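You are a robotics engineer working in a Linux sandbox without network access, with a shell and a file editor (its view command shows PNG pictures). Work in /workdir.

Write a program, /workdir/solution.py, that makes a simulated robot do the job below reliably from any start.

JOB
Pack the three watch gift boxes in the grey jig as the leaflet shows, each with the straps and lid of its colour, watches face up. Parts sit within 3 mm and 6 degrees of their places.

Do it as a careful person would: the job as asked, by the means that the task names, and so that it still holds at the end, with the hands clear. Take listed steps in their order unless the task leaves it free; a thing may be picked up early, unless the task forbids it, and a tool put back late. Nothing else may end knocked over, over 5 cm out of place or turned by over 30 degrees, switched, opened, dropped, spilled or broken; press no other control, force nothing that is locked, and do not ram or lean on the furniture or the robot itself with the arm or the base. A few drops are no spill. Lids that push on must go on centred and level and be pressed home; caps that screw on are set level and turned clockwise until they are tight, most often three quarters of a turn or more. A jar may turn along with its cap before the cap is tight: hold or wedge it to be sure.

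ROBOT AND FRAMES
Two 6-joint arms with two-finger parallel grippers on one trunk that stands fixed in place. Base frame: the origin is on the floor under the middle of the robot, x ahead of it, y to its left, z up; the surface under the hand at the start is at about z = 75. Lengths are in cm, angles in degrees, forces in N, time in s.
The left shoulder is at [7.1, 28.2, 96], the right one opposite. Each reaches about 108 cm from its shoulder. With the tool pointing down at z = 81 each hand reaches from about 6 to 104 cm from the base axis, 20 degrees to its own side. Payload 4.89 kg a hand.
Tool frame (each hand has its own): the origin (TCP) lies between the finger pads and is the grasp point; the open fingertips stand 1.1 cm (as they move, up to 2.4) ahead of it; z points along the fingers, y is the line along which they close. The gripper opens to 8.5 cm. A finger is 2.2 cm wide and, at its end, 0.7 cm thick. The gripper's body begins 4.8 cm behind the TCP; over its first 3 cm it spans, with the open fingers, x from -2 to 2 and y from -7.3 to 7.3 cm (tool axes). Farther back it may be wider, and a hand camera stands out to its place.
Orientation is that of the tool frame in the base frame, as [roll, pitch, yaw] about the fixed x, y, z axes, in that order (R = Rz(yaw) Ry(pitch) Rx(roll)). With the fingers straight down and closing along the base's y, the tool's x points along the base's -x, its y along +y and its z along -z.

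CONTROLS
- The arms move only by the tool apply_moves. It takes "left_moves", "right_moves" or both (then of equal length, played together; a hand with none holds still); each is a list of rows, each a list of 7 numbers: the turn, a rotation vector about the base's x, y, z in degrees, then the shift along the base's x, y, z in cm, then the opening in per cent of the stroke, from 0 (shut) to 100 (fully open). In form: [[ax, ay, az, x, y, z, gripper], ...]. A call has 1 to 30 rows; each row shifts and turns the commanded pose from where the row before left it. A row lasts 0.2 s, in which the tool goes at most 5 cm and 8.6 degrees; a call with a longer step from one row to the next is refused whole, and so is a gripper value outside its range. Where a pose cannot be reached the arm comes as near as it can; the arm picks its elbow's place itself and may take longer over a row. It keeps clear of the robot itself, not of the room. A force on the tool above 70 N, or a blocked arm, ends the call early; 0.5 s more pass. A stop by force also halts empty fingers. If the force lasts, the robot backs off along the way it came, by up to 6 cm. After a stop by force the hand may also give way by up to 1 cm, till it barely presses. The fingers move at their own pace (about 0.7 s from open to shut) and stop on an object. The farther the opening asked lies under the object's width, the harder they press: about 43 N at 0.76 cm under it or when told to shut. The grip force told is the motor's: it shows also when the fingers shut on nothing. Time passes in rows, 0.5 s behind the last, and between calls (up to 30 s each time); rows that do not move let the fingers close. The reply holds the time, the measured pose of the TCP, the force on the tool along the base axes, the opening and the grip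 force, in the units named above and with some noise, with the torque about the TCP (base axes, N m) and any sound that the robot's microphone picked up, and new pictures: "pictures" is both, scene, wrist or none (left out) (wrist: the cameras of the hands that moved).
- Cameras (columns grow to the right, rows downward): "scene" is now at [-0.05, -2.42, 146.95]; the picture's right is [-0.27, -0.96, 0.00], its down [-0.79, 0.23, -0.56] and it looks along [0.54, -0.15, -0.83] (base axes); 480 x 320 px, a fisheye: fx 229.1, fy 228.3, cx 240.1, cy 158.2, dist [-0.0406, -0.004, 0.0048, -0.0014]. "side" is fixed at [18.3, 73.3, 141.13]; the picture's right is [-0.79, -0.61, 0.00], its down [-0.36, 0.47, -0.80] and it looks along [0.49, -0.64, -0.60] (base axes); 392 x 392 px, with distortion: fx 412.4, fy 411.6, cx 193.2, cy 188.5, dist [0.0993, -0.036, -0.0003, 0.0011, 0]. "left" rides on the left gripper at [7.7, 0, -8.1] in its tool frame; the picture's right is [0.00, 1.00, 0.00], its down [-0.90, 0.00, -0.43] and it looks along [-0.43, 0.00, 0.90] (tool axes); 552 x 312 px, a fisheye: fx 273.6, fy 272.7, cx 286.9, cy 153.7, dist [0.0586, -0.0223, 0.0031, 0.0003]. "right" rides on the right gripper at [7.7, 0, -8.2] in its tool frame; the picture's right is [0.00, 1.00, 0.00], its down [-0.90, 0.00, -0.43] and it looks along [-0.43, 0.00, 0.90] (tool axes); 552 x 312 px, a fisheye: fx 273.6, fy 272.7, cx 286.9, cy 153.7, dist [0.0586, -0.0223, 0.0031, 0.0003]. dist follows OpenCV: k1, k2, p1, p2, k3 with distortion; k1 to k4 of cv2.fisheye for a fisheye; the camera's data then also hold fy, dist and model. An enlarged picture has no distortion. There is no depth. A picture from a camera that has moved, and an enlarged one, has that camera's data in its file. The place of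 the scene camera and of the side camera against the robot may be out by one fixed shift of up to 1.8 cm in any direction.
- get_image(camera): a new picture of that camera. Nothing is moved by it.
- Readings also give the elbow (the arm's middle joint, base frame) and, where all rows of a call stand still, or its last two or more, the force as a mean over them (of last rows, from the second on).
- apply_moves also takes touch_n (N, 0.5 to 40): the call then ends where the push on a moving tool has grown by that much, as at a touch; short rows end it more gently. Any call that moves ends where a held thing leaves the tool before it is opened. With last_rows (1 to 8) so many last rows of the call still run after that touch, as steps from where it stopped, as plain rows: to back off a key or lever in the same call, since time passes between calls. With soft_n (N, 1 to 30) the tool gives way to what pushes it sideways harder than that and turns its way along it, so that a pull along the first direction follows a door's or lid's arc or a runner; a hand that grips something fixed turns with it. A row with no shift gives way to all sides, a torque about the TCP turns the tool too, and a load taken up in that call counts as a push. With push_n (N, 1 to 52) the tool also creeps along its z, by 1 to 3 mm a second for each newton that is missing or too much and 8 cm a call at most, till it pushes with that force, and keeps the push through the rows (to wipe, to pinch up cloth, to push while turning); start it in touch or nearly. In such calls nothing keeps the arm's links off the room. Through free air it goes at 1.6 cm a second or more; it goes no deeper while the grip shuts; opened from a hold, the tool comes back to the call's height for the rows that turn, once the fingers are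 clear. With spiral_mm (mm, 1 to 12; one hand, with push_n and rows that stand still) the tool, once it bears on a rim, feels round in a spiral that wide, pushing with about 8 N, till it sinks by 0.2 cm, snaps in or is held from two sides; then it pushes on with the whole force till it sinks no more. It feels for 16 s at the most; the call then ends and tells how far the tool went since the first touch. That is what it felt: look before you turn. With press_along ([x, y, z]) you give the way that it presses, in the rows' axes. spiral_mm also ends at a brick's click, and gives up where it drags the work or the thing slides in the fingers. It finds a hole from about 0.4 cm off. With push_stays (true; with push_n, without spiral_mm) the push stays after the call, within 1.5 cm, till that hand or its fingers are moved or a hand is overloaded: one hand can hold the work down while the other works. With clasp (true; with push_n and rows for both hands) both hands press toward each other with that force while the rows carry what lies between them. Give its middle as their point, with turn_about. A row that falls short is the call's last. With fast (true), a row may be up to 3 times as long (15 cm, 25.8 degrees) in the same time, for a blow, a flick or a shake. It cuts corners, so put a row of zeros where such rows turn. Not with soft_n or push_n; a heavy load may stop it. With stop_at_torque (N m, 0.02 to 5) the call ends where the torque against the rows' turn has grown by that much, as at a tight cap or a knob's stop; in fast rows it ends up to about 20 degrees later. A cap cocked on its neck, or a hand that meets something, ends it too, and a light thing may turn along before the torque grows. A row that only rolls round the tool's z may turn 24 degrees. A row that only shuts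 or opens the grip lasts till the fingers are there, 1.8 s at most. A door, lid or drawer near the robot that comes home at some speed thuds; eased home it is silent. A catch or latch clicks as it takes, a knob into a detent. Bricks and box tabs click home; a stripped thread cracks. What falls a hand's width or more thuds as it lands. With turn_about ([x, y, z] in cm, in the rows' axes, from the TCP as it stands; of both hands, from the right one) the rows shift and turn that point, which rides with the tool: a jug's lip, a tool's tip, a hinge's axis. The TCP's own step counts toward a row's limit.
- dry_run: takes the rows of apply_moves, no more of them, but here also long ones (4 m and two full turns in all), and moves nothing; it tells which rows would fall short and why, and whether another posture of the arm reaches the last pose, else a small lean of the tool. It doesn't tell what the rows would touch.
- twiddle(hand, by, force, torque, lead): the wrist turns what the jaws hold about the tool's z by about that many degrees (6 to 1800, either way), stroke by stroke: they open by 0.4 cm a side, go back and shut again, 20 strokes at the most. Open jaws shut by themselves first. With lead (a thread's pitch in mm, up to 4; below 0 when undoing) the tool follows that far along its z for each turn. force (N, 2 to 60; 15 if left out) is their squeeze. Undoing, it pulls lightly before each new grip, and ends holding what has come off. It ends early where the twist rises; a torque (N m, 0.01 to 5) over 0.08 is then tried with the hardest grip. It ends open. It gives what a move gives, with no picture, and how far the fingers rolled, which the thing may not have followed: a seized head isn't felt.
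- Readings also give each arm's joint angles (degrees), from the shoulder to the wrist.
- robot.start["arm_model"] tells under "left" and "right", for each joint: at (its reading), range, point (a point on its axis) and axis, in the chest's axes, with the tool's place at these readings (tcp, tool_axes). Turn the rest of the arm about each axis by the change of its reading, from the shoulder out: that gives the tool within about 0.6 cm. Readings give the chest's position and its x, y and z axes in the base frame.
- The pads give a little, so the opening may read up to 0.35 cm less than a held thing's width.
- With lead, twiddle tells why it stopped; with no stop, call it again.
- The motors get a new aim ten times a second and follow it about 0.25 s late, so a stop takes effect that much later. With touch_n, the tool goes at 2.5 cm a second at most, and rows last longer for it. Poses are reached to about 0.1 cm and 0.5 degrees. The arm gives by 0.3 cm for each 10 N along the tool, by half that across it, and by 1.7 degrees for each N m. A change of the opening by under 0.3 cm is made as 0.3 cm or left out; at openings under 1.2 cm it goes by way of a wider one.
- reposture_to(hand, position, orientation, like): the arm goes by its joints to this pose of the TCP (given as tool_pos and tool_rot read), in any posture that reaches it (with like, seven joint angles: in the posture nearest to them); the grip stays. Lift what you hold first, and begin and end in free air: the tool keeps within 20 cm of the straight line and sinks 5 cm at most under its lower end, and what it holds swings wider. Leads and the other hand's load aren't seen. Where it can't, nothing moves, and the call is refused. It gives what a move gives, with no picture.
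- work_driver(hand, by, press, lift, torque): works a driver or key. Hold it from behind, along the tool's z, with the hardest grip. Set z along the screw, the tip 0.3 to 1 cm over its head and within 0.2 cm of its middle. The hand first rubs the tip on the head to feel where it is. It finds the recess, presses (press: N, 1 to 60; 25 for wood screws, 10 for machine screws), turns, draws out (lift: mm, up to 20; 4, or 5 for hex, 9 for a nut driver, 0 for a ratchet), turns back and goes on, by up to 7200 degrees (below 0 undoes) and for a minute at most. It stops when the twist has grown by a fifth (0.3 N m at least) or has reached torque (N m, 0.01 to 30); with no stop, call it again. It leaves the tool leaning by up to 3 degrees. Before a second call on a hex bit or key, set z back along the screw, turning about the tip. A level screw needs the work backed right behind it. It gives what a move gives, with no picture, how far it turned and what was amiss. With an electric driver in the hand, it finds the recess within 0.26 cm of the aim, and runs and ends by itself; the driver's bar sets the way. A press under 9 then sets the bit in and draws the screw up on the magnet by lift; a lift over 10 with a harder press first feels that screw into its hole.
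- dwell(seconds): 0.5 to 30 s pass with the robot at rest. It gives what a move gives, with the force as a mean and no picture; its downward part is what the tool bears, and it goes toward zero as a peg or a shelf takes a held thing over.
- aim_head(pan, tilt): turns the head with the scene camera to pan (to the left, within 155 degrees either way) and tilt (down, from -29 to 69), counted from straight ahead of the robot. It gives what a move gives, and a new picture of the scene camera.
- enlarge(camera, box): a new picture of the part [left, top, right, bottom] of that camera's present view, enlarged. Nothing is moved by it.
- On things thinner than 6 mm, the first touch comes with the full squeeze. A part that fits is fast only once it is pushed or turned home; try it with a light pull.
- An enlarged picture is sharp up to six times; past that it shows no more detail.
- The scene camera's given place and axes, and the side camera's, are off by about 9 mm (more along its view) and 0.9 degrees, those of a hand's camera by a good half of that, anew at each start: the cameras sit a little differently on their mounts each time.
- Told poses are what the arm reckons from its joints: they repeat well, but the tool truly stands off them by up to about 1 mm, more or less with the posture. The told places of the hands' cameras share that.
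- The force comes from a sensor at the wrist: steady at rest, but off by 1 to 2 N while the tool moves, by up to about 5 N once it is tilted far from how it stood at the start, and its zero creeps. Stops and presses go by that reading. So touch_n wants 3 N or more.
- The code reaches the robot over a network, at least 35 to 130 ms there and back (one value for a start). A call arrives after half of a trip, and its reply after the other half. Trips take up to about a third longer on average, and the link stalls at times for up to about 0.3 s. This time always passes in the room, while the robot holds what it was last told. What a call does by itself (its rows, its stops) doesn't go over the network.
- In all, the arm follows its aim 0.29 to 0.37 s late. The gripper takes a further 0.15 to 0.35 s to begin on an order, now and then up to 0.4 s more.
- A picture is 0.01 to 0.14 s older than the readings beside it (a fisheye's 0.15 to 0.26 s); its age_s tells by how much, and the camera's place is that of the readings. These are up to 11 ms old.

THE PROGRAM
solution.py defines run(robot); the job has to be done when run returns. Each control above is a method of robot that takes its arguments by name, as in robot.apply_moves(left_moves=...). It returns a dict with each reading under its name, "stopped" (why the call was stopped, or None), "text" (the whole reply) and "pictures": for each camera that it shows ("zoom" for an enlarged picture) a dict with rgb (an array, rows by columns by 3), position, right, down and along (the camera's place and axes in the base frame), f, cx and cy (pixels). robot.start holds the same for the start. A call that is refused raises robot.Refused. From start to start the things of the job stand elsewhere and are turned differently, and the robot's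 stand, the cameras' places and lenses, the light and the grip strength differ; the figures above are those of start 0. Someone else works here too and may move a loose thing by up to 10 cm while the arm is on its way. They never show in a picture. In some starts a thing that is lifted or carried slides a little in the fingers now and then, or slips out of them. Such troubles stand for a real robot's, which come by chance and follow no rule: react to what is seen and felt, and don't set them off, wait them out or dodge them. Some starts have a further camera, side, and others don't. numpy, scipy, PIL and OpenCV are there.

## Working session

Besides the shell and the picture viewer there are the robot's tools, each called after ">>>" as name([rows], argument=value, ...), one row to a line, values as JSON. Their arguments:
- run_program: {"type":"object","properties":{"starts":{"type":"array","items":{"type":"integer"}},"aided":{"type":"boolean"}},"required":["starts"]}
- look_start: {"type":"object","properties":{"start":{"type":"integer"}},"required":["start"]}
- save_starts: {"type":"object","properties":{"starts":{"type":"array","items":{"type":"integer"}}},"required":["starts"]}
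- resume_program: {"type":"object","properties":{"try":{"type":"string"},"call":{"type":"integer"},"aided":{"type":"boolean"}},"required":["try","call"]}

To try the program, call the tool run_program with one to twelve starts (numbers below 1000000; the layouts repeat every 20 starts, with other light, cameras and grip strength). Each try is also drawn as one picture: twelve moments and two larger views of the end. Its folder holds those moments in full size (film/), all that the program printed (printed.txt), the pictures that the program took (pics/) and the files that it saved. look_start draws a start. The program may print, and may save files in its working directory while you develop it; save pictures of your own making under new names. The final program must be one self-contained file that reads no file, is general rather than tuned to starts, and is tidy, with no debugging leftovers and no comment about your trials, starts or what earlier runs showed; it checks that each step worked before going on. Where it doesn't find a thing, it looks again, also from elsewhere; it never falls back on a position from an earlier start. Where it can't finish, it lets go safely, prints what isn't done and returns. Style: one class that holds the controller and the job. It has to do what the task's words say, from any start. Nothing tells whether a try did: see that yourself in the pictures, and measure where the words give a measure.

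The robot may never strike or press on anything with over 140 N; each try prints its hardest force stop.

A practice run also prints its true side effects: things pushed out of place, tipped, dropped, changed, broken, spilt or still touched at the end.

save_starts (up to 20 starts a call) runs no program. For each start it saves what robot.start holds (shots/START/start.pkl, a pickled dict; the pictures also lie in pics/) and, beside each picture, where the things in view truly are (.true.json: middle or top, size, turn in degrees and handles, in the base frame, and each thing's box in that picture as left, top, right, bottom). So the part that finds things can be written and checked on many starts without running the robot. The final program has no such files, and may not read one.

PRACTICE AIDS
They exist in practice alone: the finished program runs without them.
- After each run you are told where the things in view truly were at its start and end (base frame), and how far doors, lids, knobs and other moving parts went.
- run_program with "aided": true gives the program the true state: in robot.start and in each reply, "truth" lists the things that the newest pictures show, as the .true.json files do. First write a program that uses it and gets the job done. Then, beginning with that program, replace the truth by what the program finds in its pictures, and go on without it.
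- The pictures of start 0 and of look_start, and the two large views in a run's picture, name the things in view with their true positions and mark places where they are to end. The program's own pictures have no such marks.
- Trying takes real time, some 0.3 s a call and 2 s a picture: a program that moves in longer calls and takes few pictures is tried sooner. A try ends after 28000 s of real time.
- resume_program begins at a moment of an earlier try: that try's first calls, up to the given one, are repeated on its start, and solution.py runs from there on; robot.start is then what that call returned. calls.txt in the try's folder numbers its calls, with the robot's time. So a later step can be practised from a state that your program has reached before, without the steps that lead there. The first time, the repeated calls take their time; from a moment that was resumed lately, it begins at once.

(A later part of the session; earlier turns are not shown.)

```bash
cd /workdir && ls && wc -l part_*.py good022/*.py
```

```text
body.py
build.py
cal0.pkl
cal0.py
col.py
devlib.py
dr.py
drops.py
e1.py
e10.py
e11.py
e2.py
e3.py
e4.py
e5.py
e6.py
e7.py
e8.py
e9.py
ed.py
flips.py
gaps.py
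good022
jigfit.py
jigfit2.py
lg.sh
mkres.py
mktour.py
mont.py
new_ctrl.txt
off.py
old
ov.py
part_ctrl.py
part_find.py
part_vision.py
pics
runs
rv.py
shots
solution.py
start0
stats.py
sv.py
t1.py
t2.py
t3.py
t4.py
t5.py
t6.py
t7.py
t8.py
t9.py
tfind.py
tfind2.py
tour.py
v.png
v2.png
x1.py
x2.py
   999 part_ctrl.py
   312 part_find.py
   440 part_vision.py
   955 good022/part_ctrl.py
   292 good022/part_find.py
   435 good022/part_vision.py
  3433 total
```

```bash
cd /workdir && sed -n 1,420p part_ctrl.py
```

```text
# ---------------------------------------------------------------- the arms

ARM_BASE_X, ARM_BASE_Y, SHOULDER_Z = 6.0, 42.0, 96.0
ARM_LENGTH, WRIST_HEIGHT, WRIST_BACK, WRIST_ASIDE = 81.4, 24.2, 10.0, 13.4
EASY_STRETCH, FULL_STRETCH = 0.975, 0.995
SIDE = {'left': 1, 'right': -1}


def wrap(angle):
    return (angle + 180) % 360 - 180


def arm_heading(hand, where):
    """The yaw of the plane in which the arm bends when its hand is at this pose."""
    x, y = carry(where, (0, 0, WRIST_HEIGHT))[:2] - (ARM_BASE_X, SIDE[hand] * ARM_BASE_Y)
    return np.degrees(np.arctan2(y, x) + SIDE[hand] * np.arcsin(min(WRIST_ASIDE / np.hypot(x, y), 1)))


def inner_wrist(hand, where):
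    """How far out and up from the shoulder the forearm ends when the hand is at this pose."""
    plane = pose(ARM_BASE_X, SIDE[hand] * ARM_BASE_Y, SHOULDER_Z, arm_heading(hand, where))
    local = np.linalg.inv(plane) @ where
    wrist, up = carry(local, (0, 0, WRIST_HEIGHT))[[0, 2]], local[[0, 2], 2]
    return wrist + WRIST_BACK * np.array([-up[1], up[0]]) / np.linalg.norm(up)


def stretch(hand, where):
    """The share of the arm's length that this pose takes."""
    return np.linalg.norm(inner_wrist(hand, where)) / ARM_LENGTH


def unwound(hand, where):
    """The pose's coordinates, with the yaw that the wrist can turn to without winding up."""
    values, heading = coordinates(where), arm_heading(hand, where)
    values[3] = heading + wrap(values[3] - heading)
    return values


def reachable(hand, where):
    return (stretch(hand, where) < FULL_STRETCH and abs(unwound(hand, where)[3] - arm_heading(hand, where)) < 171
            and inner_wrist(hand, where)[1] + SHOULDER_Z > TABLE_Z + 11 and where[2, 2] > np.cos(np.radians(70)))


def drawn_in(hand, where):
    """The pose, shifted toward the arm's base as far as it takes to keep the elbow bent."""
    way = np.array([ARM_BASE_X, SIDE[hand] * ARM_BASE_Y]) - where[:2, 3]
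    while stretch(hand, where) > EASY_STRETCH + 0.008:
        where = pose(*0.3 * way / np.linalg.norm(way)) @ where
    return where


def raised(where, height):
    return pose(z=height) @ where


def whole(values, step):
    return np.rint(values / step) * step


def finger_points(gap):
    """Points on the outside of the fingers and their links, in the hand's frame."""
    inner, tip = gap / 2, -tip_reach(gap)
    rings = ((1.1, 0.0, 0.75, 0.0), (1.1, 0.0, 1.2, 1.8), (1.6, 0.3, 2.4, 3.6), (2.2, 0.0, 3.3, 5.6))
    points = np.vstack([corners(np.linspace(-half, half, 3), (inner + near, inner + far), (tip + up,))
                        for half, near, far, up in rings])
    return np.vstack([points, points * (1, -1, 1)])


def hand_points(gap):
    """Points on the outside of the fingers, the gripper, its camera and the wrist, in the hand's frame."""
    parts = [finger_points(gap), corners((-2.2, 2.2), np.linspace(-4, 4, 5), (4.5,)),
             corners(np.linspace(-10.5, -4.5, 5), (-2.6, 0, 2.6), (5.5, 11))]
    angles = np.radians(np.arange(0, 360, 20))
    parts += [np.c_[radius * np.cos(angles), radius * np.sin(angles), np.full(len(angles), z)]
              for radius, z in ((4.2, 7.5), (5.0, 14), (6.0, 19), (6.0, 26))]
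    return np.vstack(parts)


def clearance(points, things):
    """How far points stay off all these things, given as (shape, pose); below zero if one lies inside."""
    least = np.inf
    for shape, where in things:
        x, y, z = ((points - where[:3, 3]) @ where[:3, :3]).T
        aside = outline_distance(x - shape.middle, y, shape.length / 2, shape.width / 2, shape.radius)
        least = min(least, np.maximum(aside, z - shape.height).min())
    return least


# ---------------------------------------------------------------- the job

# seat: the height of the packed part over the jig's plate.  rim: that of what lies under the fingertips then.
# depth: how far the fingertips reach down the part's side.  fall: how far it may drop into its seat.
# on: the part that takes it.  along: its place there.  turns: the ways in which it may lie.
STEPS = {kind: SimpleNamespace(**dict(zip(('seat', 'rim', 'depth', 'fall', 'on', 'along', 'turns'), values)))
         for kind, values in {
    'bottom': (0.0, 0.55, 1.3, 0.3, None, 0.0, (0, 180)),
    'straps': (0.15, 1.9, 0.85, 1.75, 'bottom', 0.0, (0,)),
    'inlay': (1.15, 1.9, 1.15, 0.45, 'bottom', 0.0, (0,)),
    'watch': (2.75, 3.15, 0.95, 0.5, 'inlay', POCKETS['watch'][0], (0,)),
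    'charger': (2.75, 3.15, 0.8, 0.55, 'inlay', POCKETS['charger'][0], range(0, 360, 15)),
    'lid': (1.9, 1.9, 1.9, 0.4, 'inlay', 0.0, (0, 180))}.items()}
SHIFT_STEP, TURN_STEP = 0.1, 0.5
SQUEEZE = 0.35
CLOSING_SAG = 0.06
TOUCH = 4.0
HOVER = 7.0
SHUT = 1.3
RUN_UP = 0.5
ATTEMPTS = 12
PROBES = ((0, 0), (0, 0), (0, 0.1), (0, -0.1), (0.1, 0), (-0.1, 0), (0.1, 0.1), (-0.1, -0.1), (0.1, -0.1), (-0.1, 0.1))


class Packer:
    """Drives the two arms and packs the boxes."""

    def __init__(self, robot):
        np.set_printoptions(suppress=True, linewidth=200)  #DBG
        self.robot = robot
        self.reading = robot.start
        self.opening = {hand: STROKE for hand in HANDS}
        self.lens = {hand: robot.start['pictures'][hand] for hand in HANDS}
        self.mount = {hand: np.linalg.inv(self.where(hand)) @ self.camera_of(self.lens[hand]) for hand in HANDS}
        self.correction = {hand: np.eye(4) for hand in HANDS}
        self.gain = {hand: np.ones(3, np.float32) for hand in HANDS}
        self.focus = {hand: 1.0 for hand in HANDS}
        self.jig = {}
        self.leaflet = None
        self.floor = TABLE_Z
        self.active = None
        self.held = None
        self.loose = []
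        self.nests = []
        self.free_places = []
        self.refusals = []
        self.came_from = None
        self.mishap = False

    # ------------------------------------------------------------ moving

    def where(self, hand):
        matrix = pose(*self.reading[hand + '_tool_pos'], *self.reading[hand + '_tool_rot'][::-1])
        matrix[:3, :3] = matrix[:3, :3] @ TOOL_TO_HAND
        return matrix

    def move(self, hand, goals, speed=4.5, rest=0, **options):
        """Goes straight from goal to goal, at about speed cm a row.  False if the arm didn't get there."""
        here, self.came_from = self.where(hand), self.where(hand)[:2, 3]
        track = [unwound(hand, here)]
        for goal in goals:
            start, change = track[-1], unwound(hand, goal) - track[-1]
            count = int(np.ceil(max(np.linalg.norm(change[:3]) / speed, np.abs(change[3:]).sum() / 7.6, 0.5)))
            paces = np.array([0.4] + [1.0] * count + [0.4] if count > 1 and speed > 1 else [1.0] * count)
            track += [start + change * part for part in np.cumsum(paces) / paces.sum()]
        rows, places = [], []
        for values in track[1:] + track[-1:] * rest:
            goal = pose(*values)
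            turn = whole(Rotation.from_matrix(goal[:3, :3] @ here[:3, :3].T).as_rotvec(degrees=True), TURN_STEP)
            shift = whole(goal[:3, 3] - here[:3, 3], SHIFT_STEP)
            here[:3, :3] = Rotation.from_rotvec(turn, degrees=True).as_matrix() @ here[:3, :3]
            here[:3, 3] += shift
            rows.append(np.round([*turn, *shift, 100 * self.opening[hand] / STROKE], 3).tolist())
            places.append(here[:3, 3].copy())
        for first in range(0, len(rows), 30):
            self.reading = self.robot.apply_moves(**{hand + '_moves': rows[first:first + 30]}, **options)
            if self.reading['stopped']:
                if 'as much as was asked' not in self.reading['stopped']: print('   STOP', self.reading['stopped'], self.reading[hand + '_tool_pos'], self.reading[hand + '_finger_gap'], self.reading[hand + '_grip_force'], self.reading['t'])  #DBG
                return False
            if np.linalg.norm(self.where(hand)[:3, 3] - places[:first + 30][-1]) > 0.6:
                print('   SHORT', hand, places[:first + 30][-1], self.reading[hand + '_tool_pos'], self.reading[hand + '_tool_rot'], self.reading[hand + '_joint angles'], self.reading['text'].split('\n')[0][:260])  #DBG
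                return False
        return True

    def settle(self, hand, goal):
        """Takes out what is left of the way to a pose that has just been moved to."""
        if np.abs(self.where(hand)[:2, 3] - goal[:2, 3]).max() < 0.6 * SHIFT_STEP:
            return True
        return self.move(hand, [goal], rest=1)

    def holding(self, hand):
        return self.reading[hand + '_grip_force'] > 1.5

    def set_opening(self, hand, gap):
        self.opening[hand] = min(gap, STROKE)
        row = [0, 0, 0, 0, 0, 0, 100 * self.opening[hand] / STROKE]
        self.reading = self.robot.apply_moves(**{hand + '_moves': [row] * 3})

    def leaflet_gap(self, where, gap, load=()):
        """How far the hand at this pose, and the points of its load, stay off the leaflet."""
        if self.leaflet is None:
            return np.inf
        points = np.vstack([hand_points(gap), np.reshape(load, (-1, 3))])
        x, y, z = carry(np.linalg.inv(self.leaflet) @ where, points).T
        front = (z * LEAFLET_LEAN - x * LEAFLET_HEIGHT) / np.hypot(LEAFLET_LEAN, LEAFLET_HEIGHT)
        return np.max([front, np.abs(y) - LEAFLET_HALF_WIDTH, z - LEAFLET_HEIGHT], 0).min()

    def load_points(self):
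        return carry(self.held.grip, self.held.shape.points[::4]) if self.held else np.zeros((0, 3))

    def packed_things(self, hand, nests):
        """The parts in these nests and the jig under them, as (shape, pose), from the top down."""
        return [(SHAPES[kind], self.jig[hand] @ nest.packed[kind])
                for nest in nests for kind in reversed(nest.packed)] + [(JIG, self.jig[hand])]

    def things(self, hand, but=None):
        """All that is known to lie on the table, as (shape, pose)."""
        if not self.nests:
            return []
        guides = [(GUIDE, self.jig[hand] @ nest.place @ pose(*place))
                  for nest in self.nests for place in corners((-5.5, 5.5), (-2.2, 2.2), (0,))]
        return [(part.shape, part.pose) for part in self.loose if part is not but] + self.packed_things(hand, self.nests) + guides

    def travel_height(self, hand, way):
        """The lowest height of the TCP at which the hand and its load pass over the parts on this way of poses."""
        outline = np.vstack([hand_points(self.opening[hand]), self.load_points()])
        points = np.vstack([carry(raised(where, -where[2, 3]), outline) for where in way])
        drop = -points[:, 2].min()
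        low = points[points[:, 2] < 6 - drop, :2]
        tops = [carry(where, solid(shape))[:, 2].max() for shape, where in self.things(hand)
                if clearance(np.c_[low, np.full(len(low), where[2, 3])], [(shape, where)]) < 3]
        return max([self.floor + 2.0] + tops) + drop + (1.4 if self.held else 2.0)

    def travel(self, hand, goal):
        """Goes up, across and down to a pose, round the leaflet if that is in the way."""
        self.take_turn(hand)
        start, end = unwound(hand, self.where(hand)), unwound(hand, goal)
        stops = [start, end]
        gaps = [self.leaflet_gap(pose(*values), self.opening[hand], self.load_points())
                for values in np.linspace(*(np.r_[values[:2], max(start[2], end[2]), values[3:]] for values in stops), 30)]
        if min(gaps) < min(gaps[0] - 0.2, gaps[-1] - 0.2, 2.5):
            safe = carry(self.leaflet, corners((-13,), (-30, 30), (0,)))[:, 0].min()
            stops[1:1] = [np.r_[min(values[0], safe), values[1:]] for values in stops]
        way = [pose(*values) for a, b in zip(stops, stops[1:]) for values in np.linspace(a, b, 20)]
        height = max(start[2], end[2], self.travel_height(hand, way))
        stops = [pose(*values[:2], height, *values[3:]) for values in stops]
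        stops = [unwound(hand, drawn_in(hand, stop) if stretch(hand, stop) > FULL_STRETCH else stop) for stop in stops] + [end]
        stops = [b for a, b in zip([start] + stops, stops) if np.abs(b - a).max() > 0.05] or [end]
        return self.move(hand, [pose(*values) for values in stops], speed=3.5 if self.held else 4.7, rest=2)

    def hovering(self, hand, where):
        """The pose, raised or lowered to where the hand and its load are just clear of the parts."""
        return drawn_in(hand, raised(where, self.travel_height(hand, [where]) + 0.1 - where[2, 3]))

    def take_turn(self, hand):
        """Gets the other arm out of the way before this one works."""
        if self.active not in (None, hand):
            self.park(self.active)
            if self.active:
                raise RuntimeError('the %s arm could not be drawn back' % self.active)
        self.active = hand

    def park(self, hand):
        self.active = hand
        if any(self.travel(hand, pose(48, SIDE[hand] * 48, 98)) for _ in range(3)):
            self.active = None

    # ------------------------------------------------------------ looking

    @staticmethod
    def camera_of(picture):
        matrix = pose(*picture['position'])
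        matrix[:3, :3] = Rotation.from_matrix(np.c_[picture['right'], picture['down'], picture['along']]).as_matrix()
        return matrix

    def look(self, hand, points=None):
        """An enlarged picture from the hand's camera: of the square that holds these points, or the largest."""
        lens = self.lens[hand]
        height, width = lens['rgb'].shape[:2]
        middle, half = np.array([lens['cx'], height / 2]), height / 2
        if points is not None:
            local = carry(np.linalg.inv(self.where(hand) @ self.mount[hand] @ self.correction[hand]), points)
            aside = np.linalg.norm(local[:, :2], axis=1, keepdims=True) + 1e-9
            angle = np.arctan2(aside, local[:, 2:])
            pixels = local[:, :2] / aside * angle * (1 + lens['dist'][0] * angle ** 2) * lens['f'] + (lens['cx'], lens['cy'])
            middle, half = (pixels.min(0) + pixels.max(0)) / 2, np.clip(np.ptp(pixels, axis=0).max() / 2 + 8, 50, half)
        middle = np.clip(middle, half, (width - half, height - half))
        picture = self.robot.enlarge(camera=hand, box=[int(v) for v in (*(middle - half), *(middle + half))])
        self.dbg_truth = picture.get('truth')  #DBG
        picture = picture['pictures']['zoom']
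        rgb = np.asarray(picture['rgb'], np.uint8)
        where = self.camera_of(picture) @ np.linalg.inv(self.mount[hand])
        where[:3, 3] = self.reading[hand + '_tool_pos']
        view = SimpleNamespace(rgb=rgb, smooth=cv2.GaussianBlur(rgb, (0, 0), 1.0), name=hand, hand=where,
                               told=where @ self.mount[hand], told_f=picture['f'], gap=self.reading[hand + '_finger_gap'],
                               centre=np.array([picture['cx'], picture['cy']]) - 0.25)
        self.register(view)
        self.dbg_view(view)  #DBG
        return view

    def register(self, view):
        """Gives a picture its corrected camera and colours, and marks what the fingers and the leaflet hide."""
        view.gain, view.f = self.gain[view.name], view.told_f * self.focus[view.name]
        view.camera = view.told @ self.correction[view.name]
        fingers = [carry(view.hand, block) for block in finger_blocks(view.gap)]
        calibrated = not np.allclose(self.correction[view.name], np.eye(4))
        hidden = cover(view, fingers, 0.12 if calibrated else 0.6)
        if self.leaflet is not None and calibrated:
            block = leaflet_block(self.leaflet)
            if (carry(np.linalg.inv(view.camera), block)[:, 2] > 2).all():
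                hidden |= cover(view, [block])
        hidden[:3] = hidden[-3:] = hidden[:, :3] = hidden[:, -3:] = True
        view.clear = np.uint8(255) * ~hidden

    def hand_for(self, point):
        if self.active and abs(point[1]) < 8 and stretch(self.active, pose(point[0], point[1], 86)) < 0.9:
            return self.active
        return 'left' if point[1] > 0 else 'right'

    def look_down_at(self, point, height, yaw=0.0):
        """A wide picture of the table round a point, from this height or, near the leaflet, from higher up."""
        hand = self.hand_for(point)
        goal = pose(point[0], point[1], height, yaw) @ pose(5.5 - 0.14 * (height + 9 - self.floor), pitch=12)
        while self.leaflet_gap(drawn_in(hand, goal), STROKE) < 3:
            goal = pose(x=-1) @ goal
        self.opening[hand] = STROKE
        self.travel(hand, drawn_in(hand, goal))
        return self.look(hand)

    def note_parts(self, views, middle=None, radius=30):
        """Brings the list of loose parts up to date with pictures, and returns those that they show."""
        seen = [part for view in views
                for part in find_parts(view, carry(view.hand, (4, 0, 0)) if middle is None else middle, radius, self.floor)
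                if self.on_table(part.pose[:3, 3])]
        found = []
        for part in sorted(seen, key=lambda part: -part.score):
            rivals = [other for other in self.loose if covers(part, other.pose[:3, 3]) or covers(other, part.pose[:3, 3])]
            if not any(other.score > part.score < 1.3 or any(other is new for new in found) for other in rivals):
                self.forget(*rivals)
                self.loose.append(part)
                found.append(part)
        return found

    def forget(self, *parts):
        self.loose = [other for other in self.loose if not any(other is part for part in parts)]

    def on_table(self, point):
        """Whether a place is neither on the jig nor under the leaflet."""
        x, y, _ = carry(np.linalg.inv(self.jig[self.active or HANDS[0]]), point)
        behind, aside, _ = carry(np.linalg.inv(self.leaflet), point)
        return outline_distance(x + PLATE_SHIFT, y, JIG.length / 2, JIG.width / 2) > 0 and (
            behind < 0 or abs(aside) > LEAFLET_HALF_WIDTH)

    # ------------------------------------------------------------ getting to know the table

    def survey(self):
        """Finds the jig and the leaflet, calibrates both cameras on the jig and lists the loose parts."""
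        for hand in HANDS:
            self.move(hand, [raised(self.where(hand), max(106 - self.where(hand)[2, 3], 0.1))])
        self.park('right')
        views, fixtures = [], None
        for shift in (0, 10):
            for side in (1, -1):
                for x, y in ((42, 48), (62, 48), (82, 48), (82, 17), (62, 17), (42, 17)):
                    views.append(self.look_down_at((x + shift, side * (y - shift / 2)), 106))
            for hand in HANDS:
                self.gain[hand] = white_gain(np.vstack([view.rgb[::8, ::8].reshape(-1, 3) for view in views if view.name == hand]))
            for view in views:
                self.register(view)
            fixtures = find_fixtures(views)
            if fixtures:
                break
        if not fixtures:
            raise RuntimeError('the jig and the leaflet were not found')
        jig, self.leaflet = fixtures
        print('fixtures', coordinates(jig).round(1), coordinates(self.leaflet).round(1))  #DBG
        for hand in HANDS[::-1]:
            jig_views = self.calibrate(hand, jig)
        self.floor = np.mean([self.jig[hand][2, 3] for hand in HANDS])
        self.read_tags(jig_views)
        rough, self.leaflet = self.leaflet, None
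        for view in views:
            self.register(view)
        self.leaflet = locate(LEAFLET, views + jig_views, raised(rough, self.floor - rough[2, 3]),
                              (1, 1, 0, 3, 0, 0), (3, 3, 0, 4, 0, 0))[0]
        for view in views + jig_views[:1]:
            self.register(view)
        self.note_parts(views + jig_views[:1])
        print('leaflet', coordinates(self.leaflet).round(1), len(self.loose), ' '.join('%s%s(%.0f,%.0f)' % (p.kind[:3], (p.colour or '')[:3], *p.pose[:2, 3]) for p in self.loose))  #DBG

    def calibrate(self, hand, jig):
        """Finds the camera's true place on the hand and the jig's exact pose, as this arm reckons it."""
        above = jig @ pose(-2, 0, 20)
        self.opening[hand] = STROKE
        views = []
        for goal in (above, above @ pose(yaw=85), above @ pose(yaw=-85),
                     jig @ pose(-3, -NEST_PITCH, 5.5), jig @ pose(-3, NEST_PITCH, 5.5),
                     jig @ pose(-6, 8 * SIDE[hand], 5.5, -70 * SIDE[hand])):
            self.travel(hand, drawn_in(hand, goal))
            views.append(self.look(hand))
        jig = raised(jig, self.feel_plate(hand, jig) - PLATE_HEIGHT - jig[2, 3])

        plate = corners((-8, 7), (-14, 14), (PLATE_HEIGHT,))
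        apparent = []
        for view in views[:3]:
            guess = search_edges(JIG, [view], jig, np.array([3.5, 3.5, 3, 4, 0, 0]))[0]
            guess = locate(JIG, [view], guess, (1, 1, 1, 2, 1, 1), (1, 1, 1, 1.5, 0, 0))[0]
            apparent.append(carry(np.linalg.inv(view.camera) @ guess, plate))

        def split(values):
            return pose(*values[:6]), jig @ pose(values[6], values[7], 0, values[8])

        def misses(values):
            correction, where = split(values)
            return np.concatenate([(carry(view.told @ correction, points) - carry(where, plate)).ravel()
                                   for view, points in zip(views, apparent)] + [0.05 * values[:6]])

        def scene(values):
            correction, where = split(values)
            return [(SimpleNamespace(**{**vars(view), 'camera': view.told @ correction, 'f': view.f * values[9]}), where)
                    for view in views]

        values = least_squares(misses, np.zeros(9), loss='soft_l1', f_scale=0.2).x
        values, support = fit_edges(JIG, scene, np.r_[values, 1], np.r_[np.ones(9), 0.001], (0.3, 0.15, 0.08, 0.05, 0.04))
        print('calibration', hand, values.round(3), round(support, 2), coordinates(split(values)[1]).round(2))  #DBG
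        if support < 0.3:
            raise RuntimeError('the %s camera could not be calibrated on the jig' % hand)
        (self.correction[hand], self.jig[hand]), self.focus[hand] = split(values), values[9]
        grey = carry(self.jig[hand], corners(np.linspace(-5, 5, 20), np.linspace(-13, 13, 40), (PLATE_HEIGHT,)))
        self.gain[hand] = white_gain(np.vstack([sample(view.rgb, project(view, grey[shows(view, grey)])) for view in views[:3]]))
```

```bash
cd /workdir && sed -n 420,720p part_ctrl.py
```

```text
        self.gain[hand] = white_gain(np.vstack([sample(view.rgb, project(view, grey[shows(view, grey)])) for view in views[:3]]))
        print('gain', self.gain[hand])  #DBG
        for view in views:
            self.register(view)
        return views

    def feel_plate(self, hand, jig):
        """The height of the jig's plate, by a light touch."""
        self.opening[hand] = 3.0
        touch = jig @ pose(z=PLATE_HEIGHT + tip_reach(3.0))
        self.travel(hand, raised(touch, 4))
        self.move(hand, [raised(touch, 0.6)], speed=0.3, touch_n=TOUCH)
        if self.move(hand, [raised(touch, -2)], speed=0.1, touch_n=TOUCH):
            raise RuntimeError('the jig was not where it seemed to be')
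        height = self.where(hand)[2, 3] - tip_reach(self.reading[hand + '_finger_gap'])
        self.move(hand, [raised(touch, 5)])
        return height

    def read_tags(self, views):
        """Gives each nest the colour of its tag."""
        places = (NEST_PITCH, 0.0, -NEST_PITCH)
        tags = np.stack([corners(TAG_X + np.linspace(-0.3, 0.3, 4), y + np.linspace(-2, 2, 9), (PLATE_HEIGHT,))
                         for y in places])
        amounts = sum(np.stack([materials(view, carry(self.jig[view.name], tags))[colour].mean(1) for colour in COLOURS], 1)
                      for view in views[:3])
        order = max(permutations(range(3)), key=lambda order: amounts[range(3), order].sum())
        self.nests = [SimpleNamespace(colour=COLOURS[k], place=pose(0, y, PLATE_HEIGHT), packed={}, attempts=Counter())
                      for k, y in zip(order, places)]

    def find(self, kind, colour):
        """A loose part of this kind; looks over the table again if none is known."""
        def known():
            return [part for part in self.loose if part.kind == kind and part.colour == colour]

        if not known():
            middle = self.jig[HANDS[0]][:2, 3]
            places = [middle + (x, y) for x in (-20, -3, 14, 28) for y in (-50, -30, -10, 10, 30, 50)]
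            places = [point for point in places if point[0] < self.leaflet[0, 3]
                      or abs(point[1] - self.leaflet[1, 3]) > LEAFLET_HALF_WIDTH]
            for yaw in (0, 35):
                left = list(places)
                while left and not known():
                    here = self.where(self.active or HANDS[0])[:2, 3]
                    point = left.pop(int(np.argmin([np.linalg.norm(point - here) for point in left])))
                    self.note_parts([self.look_down_at(point, 96, -yaw * np.sign(point[1]))])
        return max(known(), key=lambda part: part.score, default=None)

    def without_known(self, view, material):
        """The picture with the known things of this material marked as hidden."""
        jig = self.jig[view.name]
        things = [(part.shape, part.pose, material_of(part.kind, part.colour, part.lying)) for part in self.loose]
        for nest in self.nests:
            things.append((TAG, jig @ nest.place @ pose(TAG_X), nest.colour))
            things += [(SHAPES[kind], jig @ where, material_of(kind, nest.colour)) for kind, where in nest.packed.items()]
        hidden = np.zeros(view.clear.shape, bool)
        for shape, where, own in sorted(things, key=lambda thing: thing[1][2, 3] + thing[0].height):
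            hidden[cover(view, [carry(where, solid(shape))], 0.15 * (own == material))] = own == material
        return SimpleNamespace(**{**vars(view), 'clear': view.clear * ~hidden})

    def search_round(self, kind, colour, place, far=True):
        """Looks for a fallen part at a place and, with far, all round it."""
        self.mishap = True
        found = []
        for middle in place + np.array([(0, 0), (-11, 0), (11, 0), (0, -13), (0, 13)][:5 if far else 1]):
            views = [self.look_down_at(middle + aside, self.floor + height)
                     for aside, height in (((-3, 0), 21), ((3, -6), 17), ((3, 6), 17))]
            for lying, shapes in LYING.items():
                if kind in shapes and (kind == 'charger' or not any(part.lying == 'upright' for part in found)):
                    material = material_of(kind, colour, lying)
                    shown = views if lying == 'upright' else [self.without_known(view, material) for view in views]
                    part = find_stray(shown, kind, colour, lying, middle, 10, self.floor, self.things(self.active))
                    print('   stray', lying, part and (coordinates(part.pose).round(1).tolist(), round(part.support, 2), round(part.match, 2), part.flat), middle.round(1))  #DBG
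                    found += filter(None, [part])
            if any(part.lying == 'upright' or part.support > 0.75 for part in found):
                break
        part = max(found, key=lambda part: part.score + 0.1 * (part.lying == 'upright'), default=None)
        if part and part.flat:
            x, y, _, yaw, _, _ = coordinates(part.pose)
            part.pose = pose(x, y, self.floor, yaw)
        return part

    def note_stray(self, part, colour):
        """Lists a part that has gone astray as the first of its kind to be taken."""
        if part:
            part.colour, part.score = colour, part.score + 1
            self.loose.append(part)

    # ------------------------------------------------------------ picking

    def grips(self, part):
        """The ways to hold a part, as (hand's pose on the part, width between the fingers, cost)."""
        shape, long = part.shape, part.shape.length > 5
        standing = part.lying in STANDING
        full_depth = 1.5 if standing else STEPS[part.kind].depth
        for turn in range(0, 360, 180 if long or standing else {'charger': 15, 'watch': 90}[part.kind]):
            width = WATCH_WITH_LUGS if part.kind == 'watch' and turn % 180 else shape.width
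            choices = [(shift, lean, depth, 0.8 * abs(shift) + 0.3 * abs(lean) + 6 * (depth < full_depth))
                       for shift, lean, depth in product(range(-4, 5) if long else (0,), range(-24, 25, 6),
                                                         (full_depth, 0.55 * full_depth))]
            if part.lying == 'upturned':
                choices += [(4 * long, lean, full_depth, -8 - 0.1 * lean) for lean in ((44, 50) if long else (54, 62))]
            for shift, lean, depth, cost in choices:
                lift = PAD_HALF_WIDTH * abs(np.sin(np.radians(lean)))
                local = pose(z=shape.height - depth + lift, yaw=turn) @ pose(shift, pitch=lean) @ pose(z=tip_reach(width))
                yield local, width, cost + 3 * (width != shape.width)

    def plan_grasp(self, hand, part, nest, view=None):
        """The best way to take a part so that it can also be packed; with a picture, what that shows round it counts."""
        room = self.finger_room(view, part) if view and part.flat else lambda where, gap: 1.0
        near = [(other, where) for other, where in self.things(hand, but=part)
                if np.linalg.norm(where[:2, 3] - part.pose[:2, 3]) < (12 if part.lying == 'upright' else 30) + other.width / 2]
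        refused = [where for other, where in self.refusals if other == hand]
        habit = len(refused) + 0.1 * max(-SIDE[hand] * part.pose[1, 3], 0) - 0.8 * (hand == self.active)
        seat = self.seat_of(hand, nest, part.kind)
        best = None
        for local, width, cost in sorted(self.grips(part), key=lambda grip: grip[2]):
            where, turn = part.pose @ local, coordinates(local)[3]
            cost += habit + abs(coordinates(where)[3]) / 90 + sum(10 for p in refused if np.abs(p - where).max() < 0.5)
            poses = [where, where @ pose(z=HOVER), raised(where, HOVER)]
            if part.lying == 'upright':
                packing = min(STEPS[part.kind].turns, key=lambda way: abs(wrap(turn + way)))
                poses.append(raised(seat @ pose(yaw=packing) @ local, 3))
                cost += abs(wrap(turn + packing)) / 70
            if best and cost > best.cost or not all(reachable(hand, p) for p in poses):
                continue
            cost += 150 * max(0, *(stretch(hand, p) - EASY_STRETCH for p in poses))
            for margin in (0.55, 0.3):
                gap = width + 2 * margin
                leaflet = min(self.leaflet_gap(p, gap) for p in poses[:2])
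                points = carry(where, np.vstack([hand_points(gap), finger_points(width)]))
                space = min(clearance(points, near) + 0.1, points[:, 2].min() - self.floor + 0.4)
                total = (cost + 4 * (0.55 - margin) + 15 * max(0.45 - min(space, room(where, gap)), 0) + 20 * (space < 0.05)
                         + 10 * max(1.5 - leaflet, 0) ** 2)
                if leaflet > 0.3 and (best is None or total < best.cost):
                    best = SimpleNamespace(hand=hand, pose=where, width=width, gap=gap, free=space > 0.05, cost=total)
        return best

    def finger_room(self, view, part):
        """A function that tells how much bare table the picture shows round the fingertips of a grasp."""
        cell, steps = 0.1, np.arange(-9, 9, 0.1)
        points = (corners(steps, steps, (self.floor,)) + (*part.pose[:2, 3], 0)).reshape(len(steps), len(steps), 3)
        judged = shows(without(view, [carry(part.pose, part.shape.points)], 0.15), points)
        blocked = cv2.blur((1 - materials(view, points)['green']) * judged, (3, 3)) > 0.6
        distance = distance_transform_edt(~blocked) - distance_transform_edt(blocked) if blocked.any() else None

        def room(where, gap):
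            if distance is None:
                return 1.0
            ys = gap / 2 + np.array([0, 0.4, PAD_THICKNESS + 0.2])
            tips = carry(where, corners(np.linspace(-1, 1, 5) * PAD_HALF_WIDTH, np.r_[ys, -ys], (-tip_reach(gap),)))
            cells = np.clip(np.rint((tips[:, :2] - points[0, 0, :2]) / cell).astype(int), 0, len(blocked) - 1)
            return max(distance[cells[:, 0], cells[:, 1]].min() * cell, -0.5)

        return room

    def look_closely(self, hand, shape, where, border=0.0):
        return self.look(hand, carry(where, solid(shape) * (1.1, 1.1, 1) + np.sign(solid(shape)) * (border, border, 0)))

    def look_at_part(self, hand, part):
        """Looks at a loose part from where the hand is.  Returns the picture and the part as it lies now, if it does."""
        view = self.look_closely(hand, part.shape, part.pose, 2.2)
        if part.flat and part.lying == 'upright':
            self.forget(part)
            found = [other for other in self.note_parts([view], part.pose[:2, 3], 10)
                     if (other.kind, other.colour) == (part.kind, part.colour)]
            if not found:
                return view, None
            part = min(found, key=lambda other: np.linalg.norm(other.pose[:2, 3] - part.pose[:2, 3]))
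            part.pose = raised(part.pose, self.floor - part.pose[2, 3])
        askew = not part.flat
        part.pose, support = locate(part.shape, [view], part.pose, (0.2, 0.2, 0.05 * askew, 1, askew, askew), (0.4, 0.4, 0, 2, 0, 0))
        return view, part if support > 0.6 * part.support else None

    def pick(self, part, nest):
        """Takes hold of a part.  False if it was gone or could not be held."""
        grasp = min(filter(None, [self.plan_grasp(hand, part, nest) for hand in HANDS]), key=lambda g: g.cost, default=None)
        for _ in range(4):
            if grasp is None:
                break
            hand, place = grasp.hand, part.pose[:2, 3]
            self.opening[hand] = grasp.width + 2.0
            if not self.travel(hand, grasp.pose @ pose(z=HOVER)):
                self.refusals.append((hand, grasp.pose))
                break
            view, seen = self.look_at_part(hand, part)
            if seen is None:
                print('   part not there')  #DBG
                self.forget(part)
                found = self.note_parts([self.look_down_at(place, self.floor + 19)]) if part.flat else []
                if not any((other.kind, other.colour) == (part.kind, part.colour) for other in found):
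                    self.note_stray(self.search_round(part.kind, part.colour, place), part.colour)
                return False
            part = seen
            grasp = self.plan_grasp(hand, part, nest, view)
            if grasp is None:
                break
            print('   seen', hand, coordinates(part.pose).round(2)[:4 if part.flat else 6], round(part.support, 2), round(part.match, 2), 'grasp', offset(part.pose, grasp.pose).round()[[0, 3, 4]], round(grasp.gap, 1), round(grasp.cost, 1))  #DBG
            if not grasp.free or len(self.refusals) >= 2:
                self.make_room(hand, part, self.seat_of(hand, nest, part.kind))
                return False
            change = offset(view.hand, grasp.pose @ pose(z=HOVER))
            if np.linalg.norm(change[:3]) < 3.5 and np.abs(change[3:]).max() < 25 and self.close_in(grasp, part):
                return True
        part.score -= 0.5
        return False

    def close_in(self, grasp, part):
        """Comes down round a part, makes sure that it still lies there, closes the fingers on it and lifts it."""
        hand, shape = grasp.hand, part.shape
        self.opening[hand] = grasp.gap
        height = np.clip(self.travel_height(hand, [grasp.pose]) - 1.2 - grasp.pose[2, 3], STEPS[part.kind].depth + 0.8, HOVER)
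        self.move(hand, [grasp.pose @ pose(z=height)], rest=2)
        view = self.look_closely(hand, shape, part.pose)
        if part.flat:
            view = without(view, [carry(where, other.points) for other, where in self.things(hand, but=part)
                                  if np.linalg.norm(where[:2, 3] - part.pose[:2, 3]) < 12 and other.height > 1.5])
        where, support = locate(shape, [view], part.pose, (0.2, 0.2, 0.08, 2 * (part.kind != 'charger'), 0, 0), (0.4, 0.4, 0, 4, 0, 0))
        sight = carry(where, (0, 0, shape.height)) - view.camera[:3, 3]
        bias = sight / sight[2] * (where[2, 3] - part.pose[2, 3]) * part.flat
        where = pose(*-bias) @ where
        change = offset(part.pose, where)
        if support < 0.5 * part.support or np.abs(change[:2]).max() > 0.25 or part.kind != 'charger' and abs(change[3]) > 4:
            print('   moved', change.round(2)[:4], round(support, 2))  #DBG
            return False
        self.move(hand, [grasp.pose], speed=0.4, touch_n=TOUCH + 1)
        if np.linalg.norm(offset(grasp.pose, self.where(hand))[:3]) < 0.3:
            self.set_opening(hand, grasp.width - SQUEEZE)
            print('   grip', self.reading[hand + '_finger_gap'], self.reading[hand + '_grip_force'], self.reading[hand + '_ft_force'], 'bias', bias[2].round(2))  #DBG
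            if self.holding(hand) and abs(self.reading[hand + '_finger_gap'] - grasp.width) < 0.3:
                grip = np.linalg.inv(self.where(hand)) @ part.pose @ pose(*change[:3])
                self.held = SimpleNamespace(**vars(part), width=grasp.width, grip=pose(y=-grip[1, 3]) @ grip,
                                            bias=bias @ grasp.pose[:3, :3])
                self.free_places += [part.pose] * part.flat
                self.refusals = []
                self.forget(part)
                if self.move(hand, [raised(self.where(hand), 1.2)], speed=0.5, rest=2):
                    self.measure_grip(hand, first=True)
                return True
            self.set_opening(hand, grasp.gap + 0.5)
        print('   refused', offset(grasp.pose, self.where(hand)).round(2))  #DBG
        self.refusals.append((hand, grasp.pose))
        self.move(hand, [grasp.pose @ pose(z=3)], speed=0.9)
        return False

    def measure_grip(self, hand, first=False, lowest=-1.0):
        """Measures how the held part sits in the fingers now; it may have slid.  False if the picture doesn't tell."""
        held = self.held
        shape, turning = held.shape, held.kind != 'charger'
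        view = self.look_closely(hand, shape, self.where(hand) @ held.grip)
        seeming = view.hand @ pose(*held.bias)
        expected = raised(seeming @ held.grip, -CLOSING_SAG * (first and turning))
        along = 1 - np.abs(held.grip[1, :2]).round() if turning else np.ones(2)
        play = np.r_[0.1, 0.1, turning * np.r_[0.06, 1.0, along * (1.0 if shape.length > 5 else 0.4) + 0.1]]
        where, support = locate(shape, [view], expected, play if first else 0.4 * play,
                                (0.1, 0.1, 0.06 * turning, 0, 0, 0) if first else None, lowest)
        spread = (*0.1 + 0.4 * along, 0.4, turning, *0.5 + 4 * along)
        slid, slid_support = max((locate(shape, [view], expected, spread, (*size * along, size, 0, *10 * size * along * turning), lowest, 3)
                                  for size in (0.5, 1.3)), key=lambda fit: fit[1])
        print('   first' if first else '   held', offset(expected, where).round(2), round(support, 2), 'SLID' if slid_support > support + 0.12 else 'or', offset(expected, slid).round(2), round(slid_support, 2), self.reading[view.name + '_grip_force'])  #DBG
        if slid_support > support + 0.12:
            where, support = slid, slid_support
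        held.grip = np.linalg.inv(seeming) @ where
        return support > 0.3

    def drag(self, hand, part, shift):
        """Draws a part along under the fingertips."""
        self.opening[hand] = SHUT
        yaw = (coordinates(part.pose)[3] + 90) % 180 - 90
        start = pose(*carry(part.pose, (0, 0, part.shape.height)), yaw) @ pose(z=tip_reach(SHUT))
        if self.travel(hand, raised(start, 1.5)):
            if not self.move(hand, [raised(start, -0.5)], speed=0.15, touch_n=TOUCH):
                self.move(hand, [pose(*shift) @ self.where(hand)], speed=0.1, push_n=5)
            self.move(hand, [raised(start, 2)], speed=0.9)

    def shoves(self, hand, part, seat):
        """The ways to push a part by one of its sides, as (hand's first pose, shift of the part, cost).

        It goes to its seat if it is nearly there, and else away from the things beside it.
        """
        shape, things = part.shape, self.things(hand, but=part)
        ground = height_map(things, part.pose[:2, 3], self.floor, grown=0.15)
        outline = carry(part.pose, shape.points[::3])
        miss = seat[:2, 3] - part.pose[:2, 3]
        homing = part.lying == 'upright' and np.linalg.norm(miss) < 2.5

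        def gaps(shift):
            points = outline[:, :2] + shift
            return np.array([clearance(np.c_[points, np.full(len(points), where[2, 3])], [(other, where)])
                             for other, where in things if where[2, 3] + other.height > outline[:, 2].min() + 0.3]
                            + [self.leaflet_gap(pose(*points.mean(0), outline[:, 2].max()), STROKE) - 3])

        for turn in range(0, 360, 15 if part.kind == 'charger' else 90):
            turned = part.pose @ pose(yaw=turn)
            way = turned[:2, 0] / np.linalg.norm(turned[:2, 0])
            side = carry(turned, corners((-(shape.width if turn % 180 else shape.length) / 2,), (0,), (0, shape.height)))
            behind = side[np.argmin(side[:, :2] @ way), :2] - way * (PAD_HALF_WIDTH + RUN_UP)
            start = pose(*behind, tip_reach(SHUT), (coordinates(turned)[3] + 90) % 180 - 90)
            for distance in (way @ miss,) if homing else (1.5, 3, 5):
                tips = np.vstack([carry(pose(*way * gone) @ start, finger_points(SHUT))
                                  for gone in np.linspace(0, distance + RUN_UP, 8)])
                height = max((ground(tips) - tips[:, 2]).max() + 0.15, side[0, 2] + 0.1)
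```

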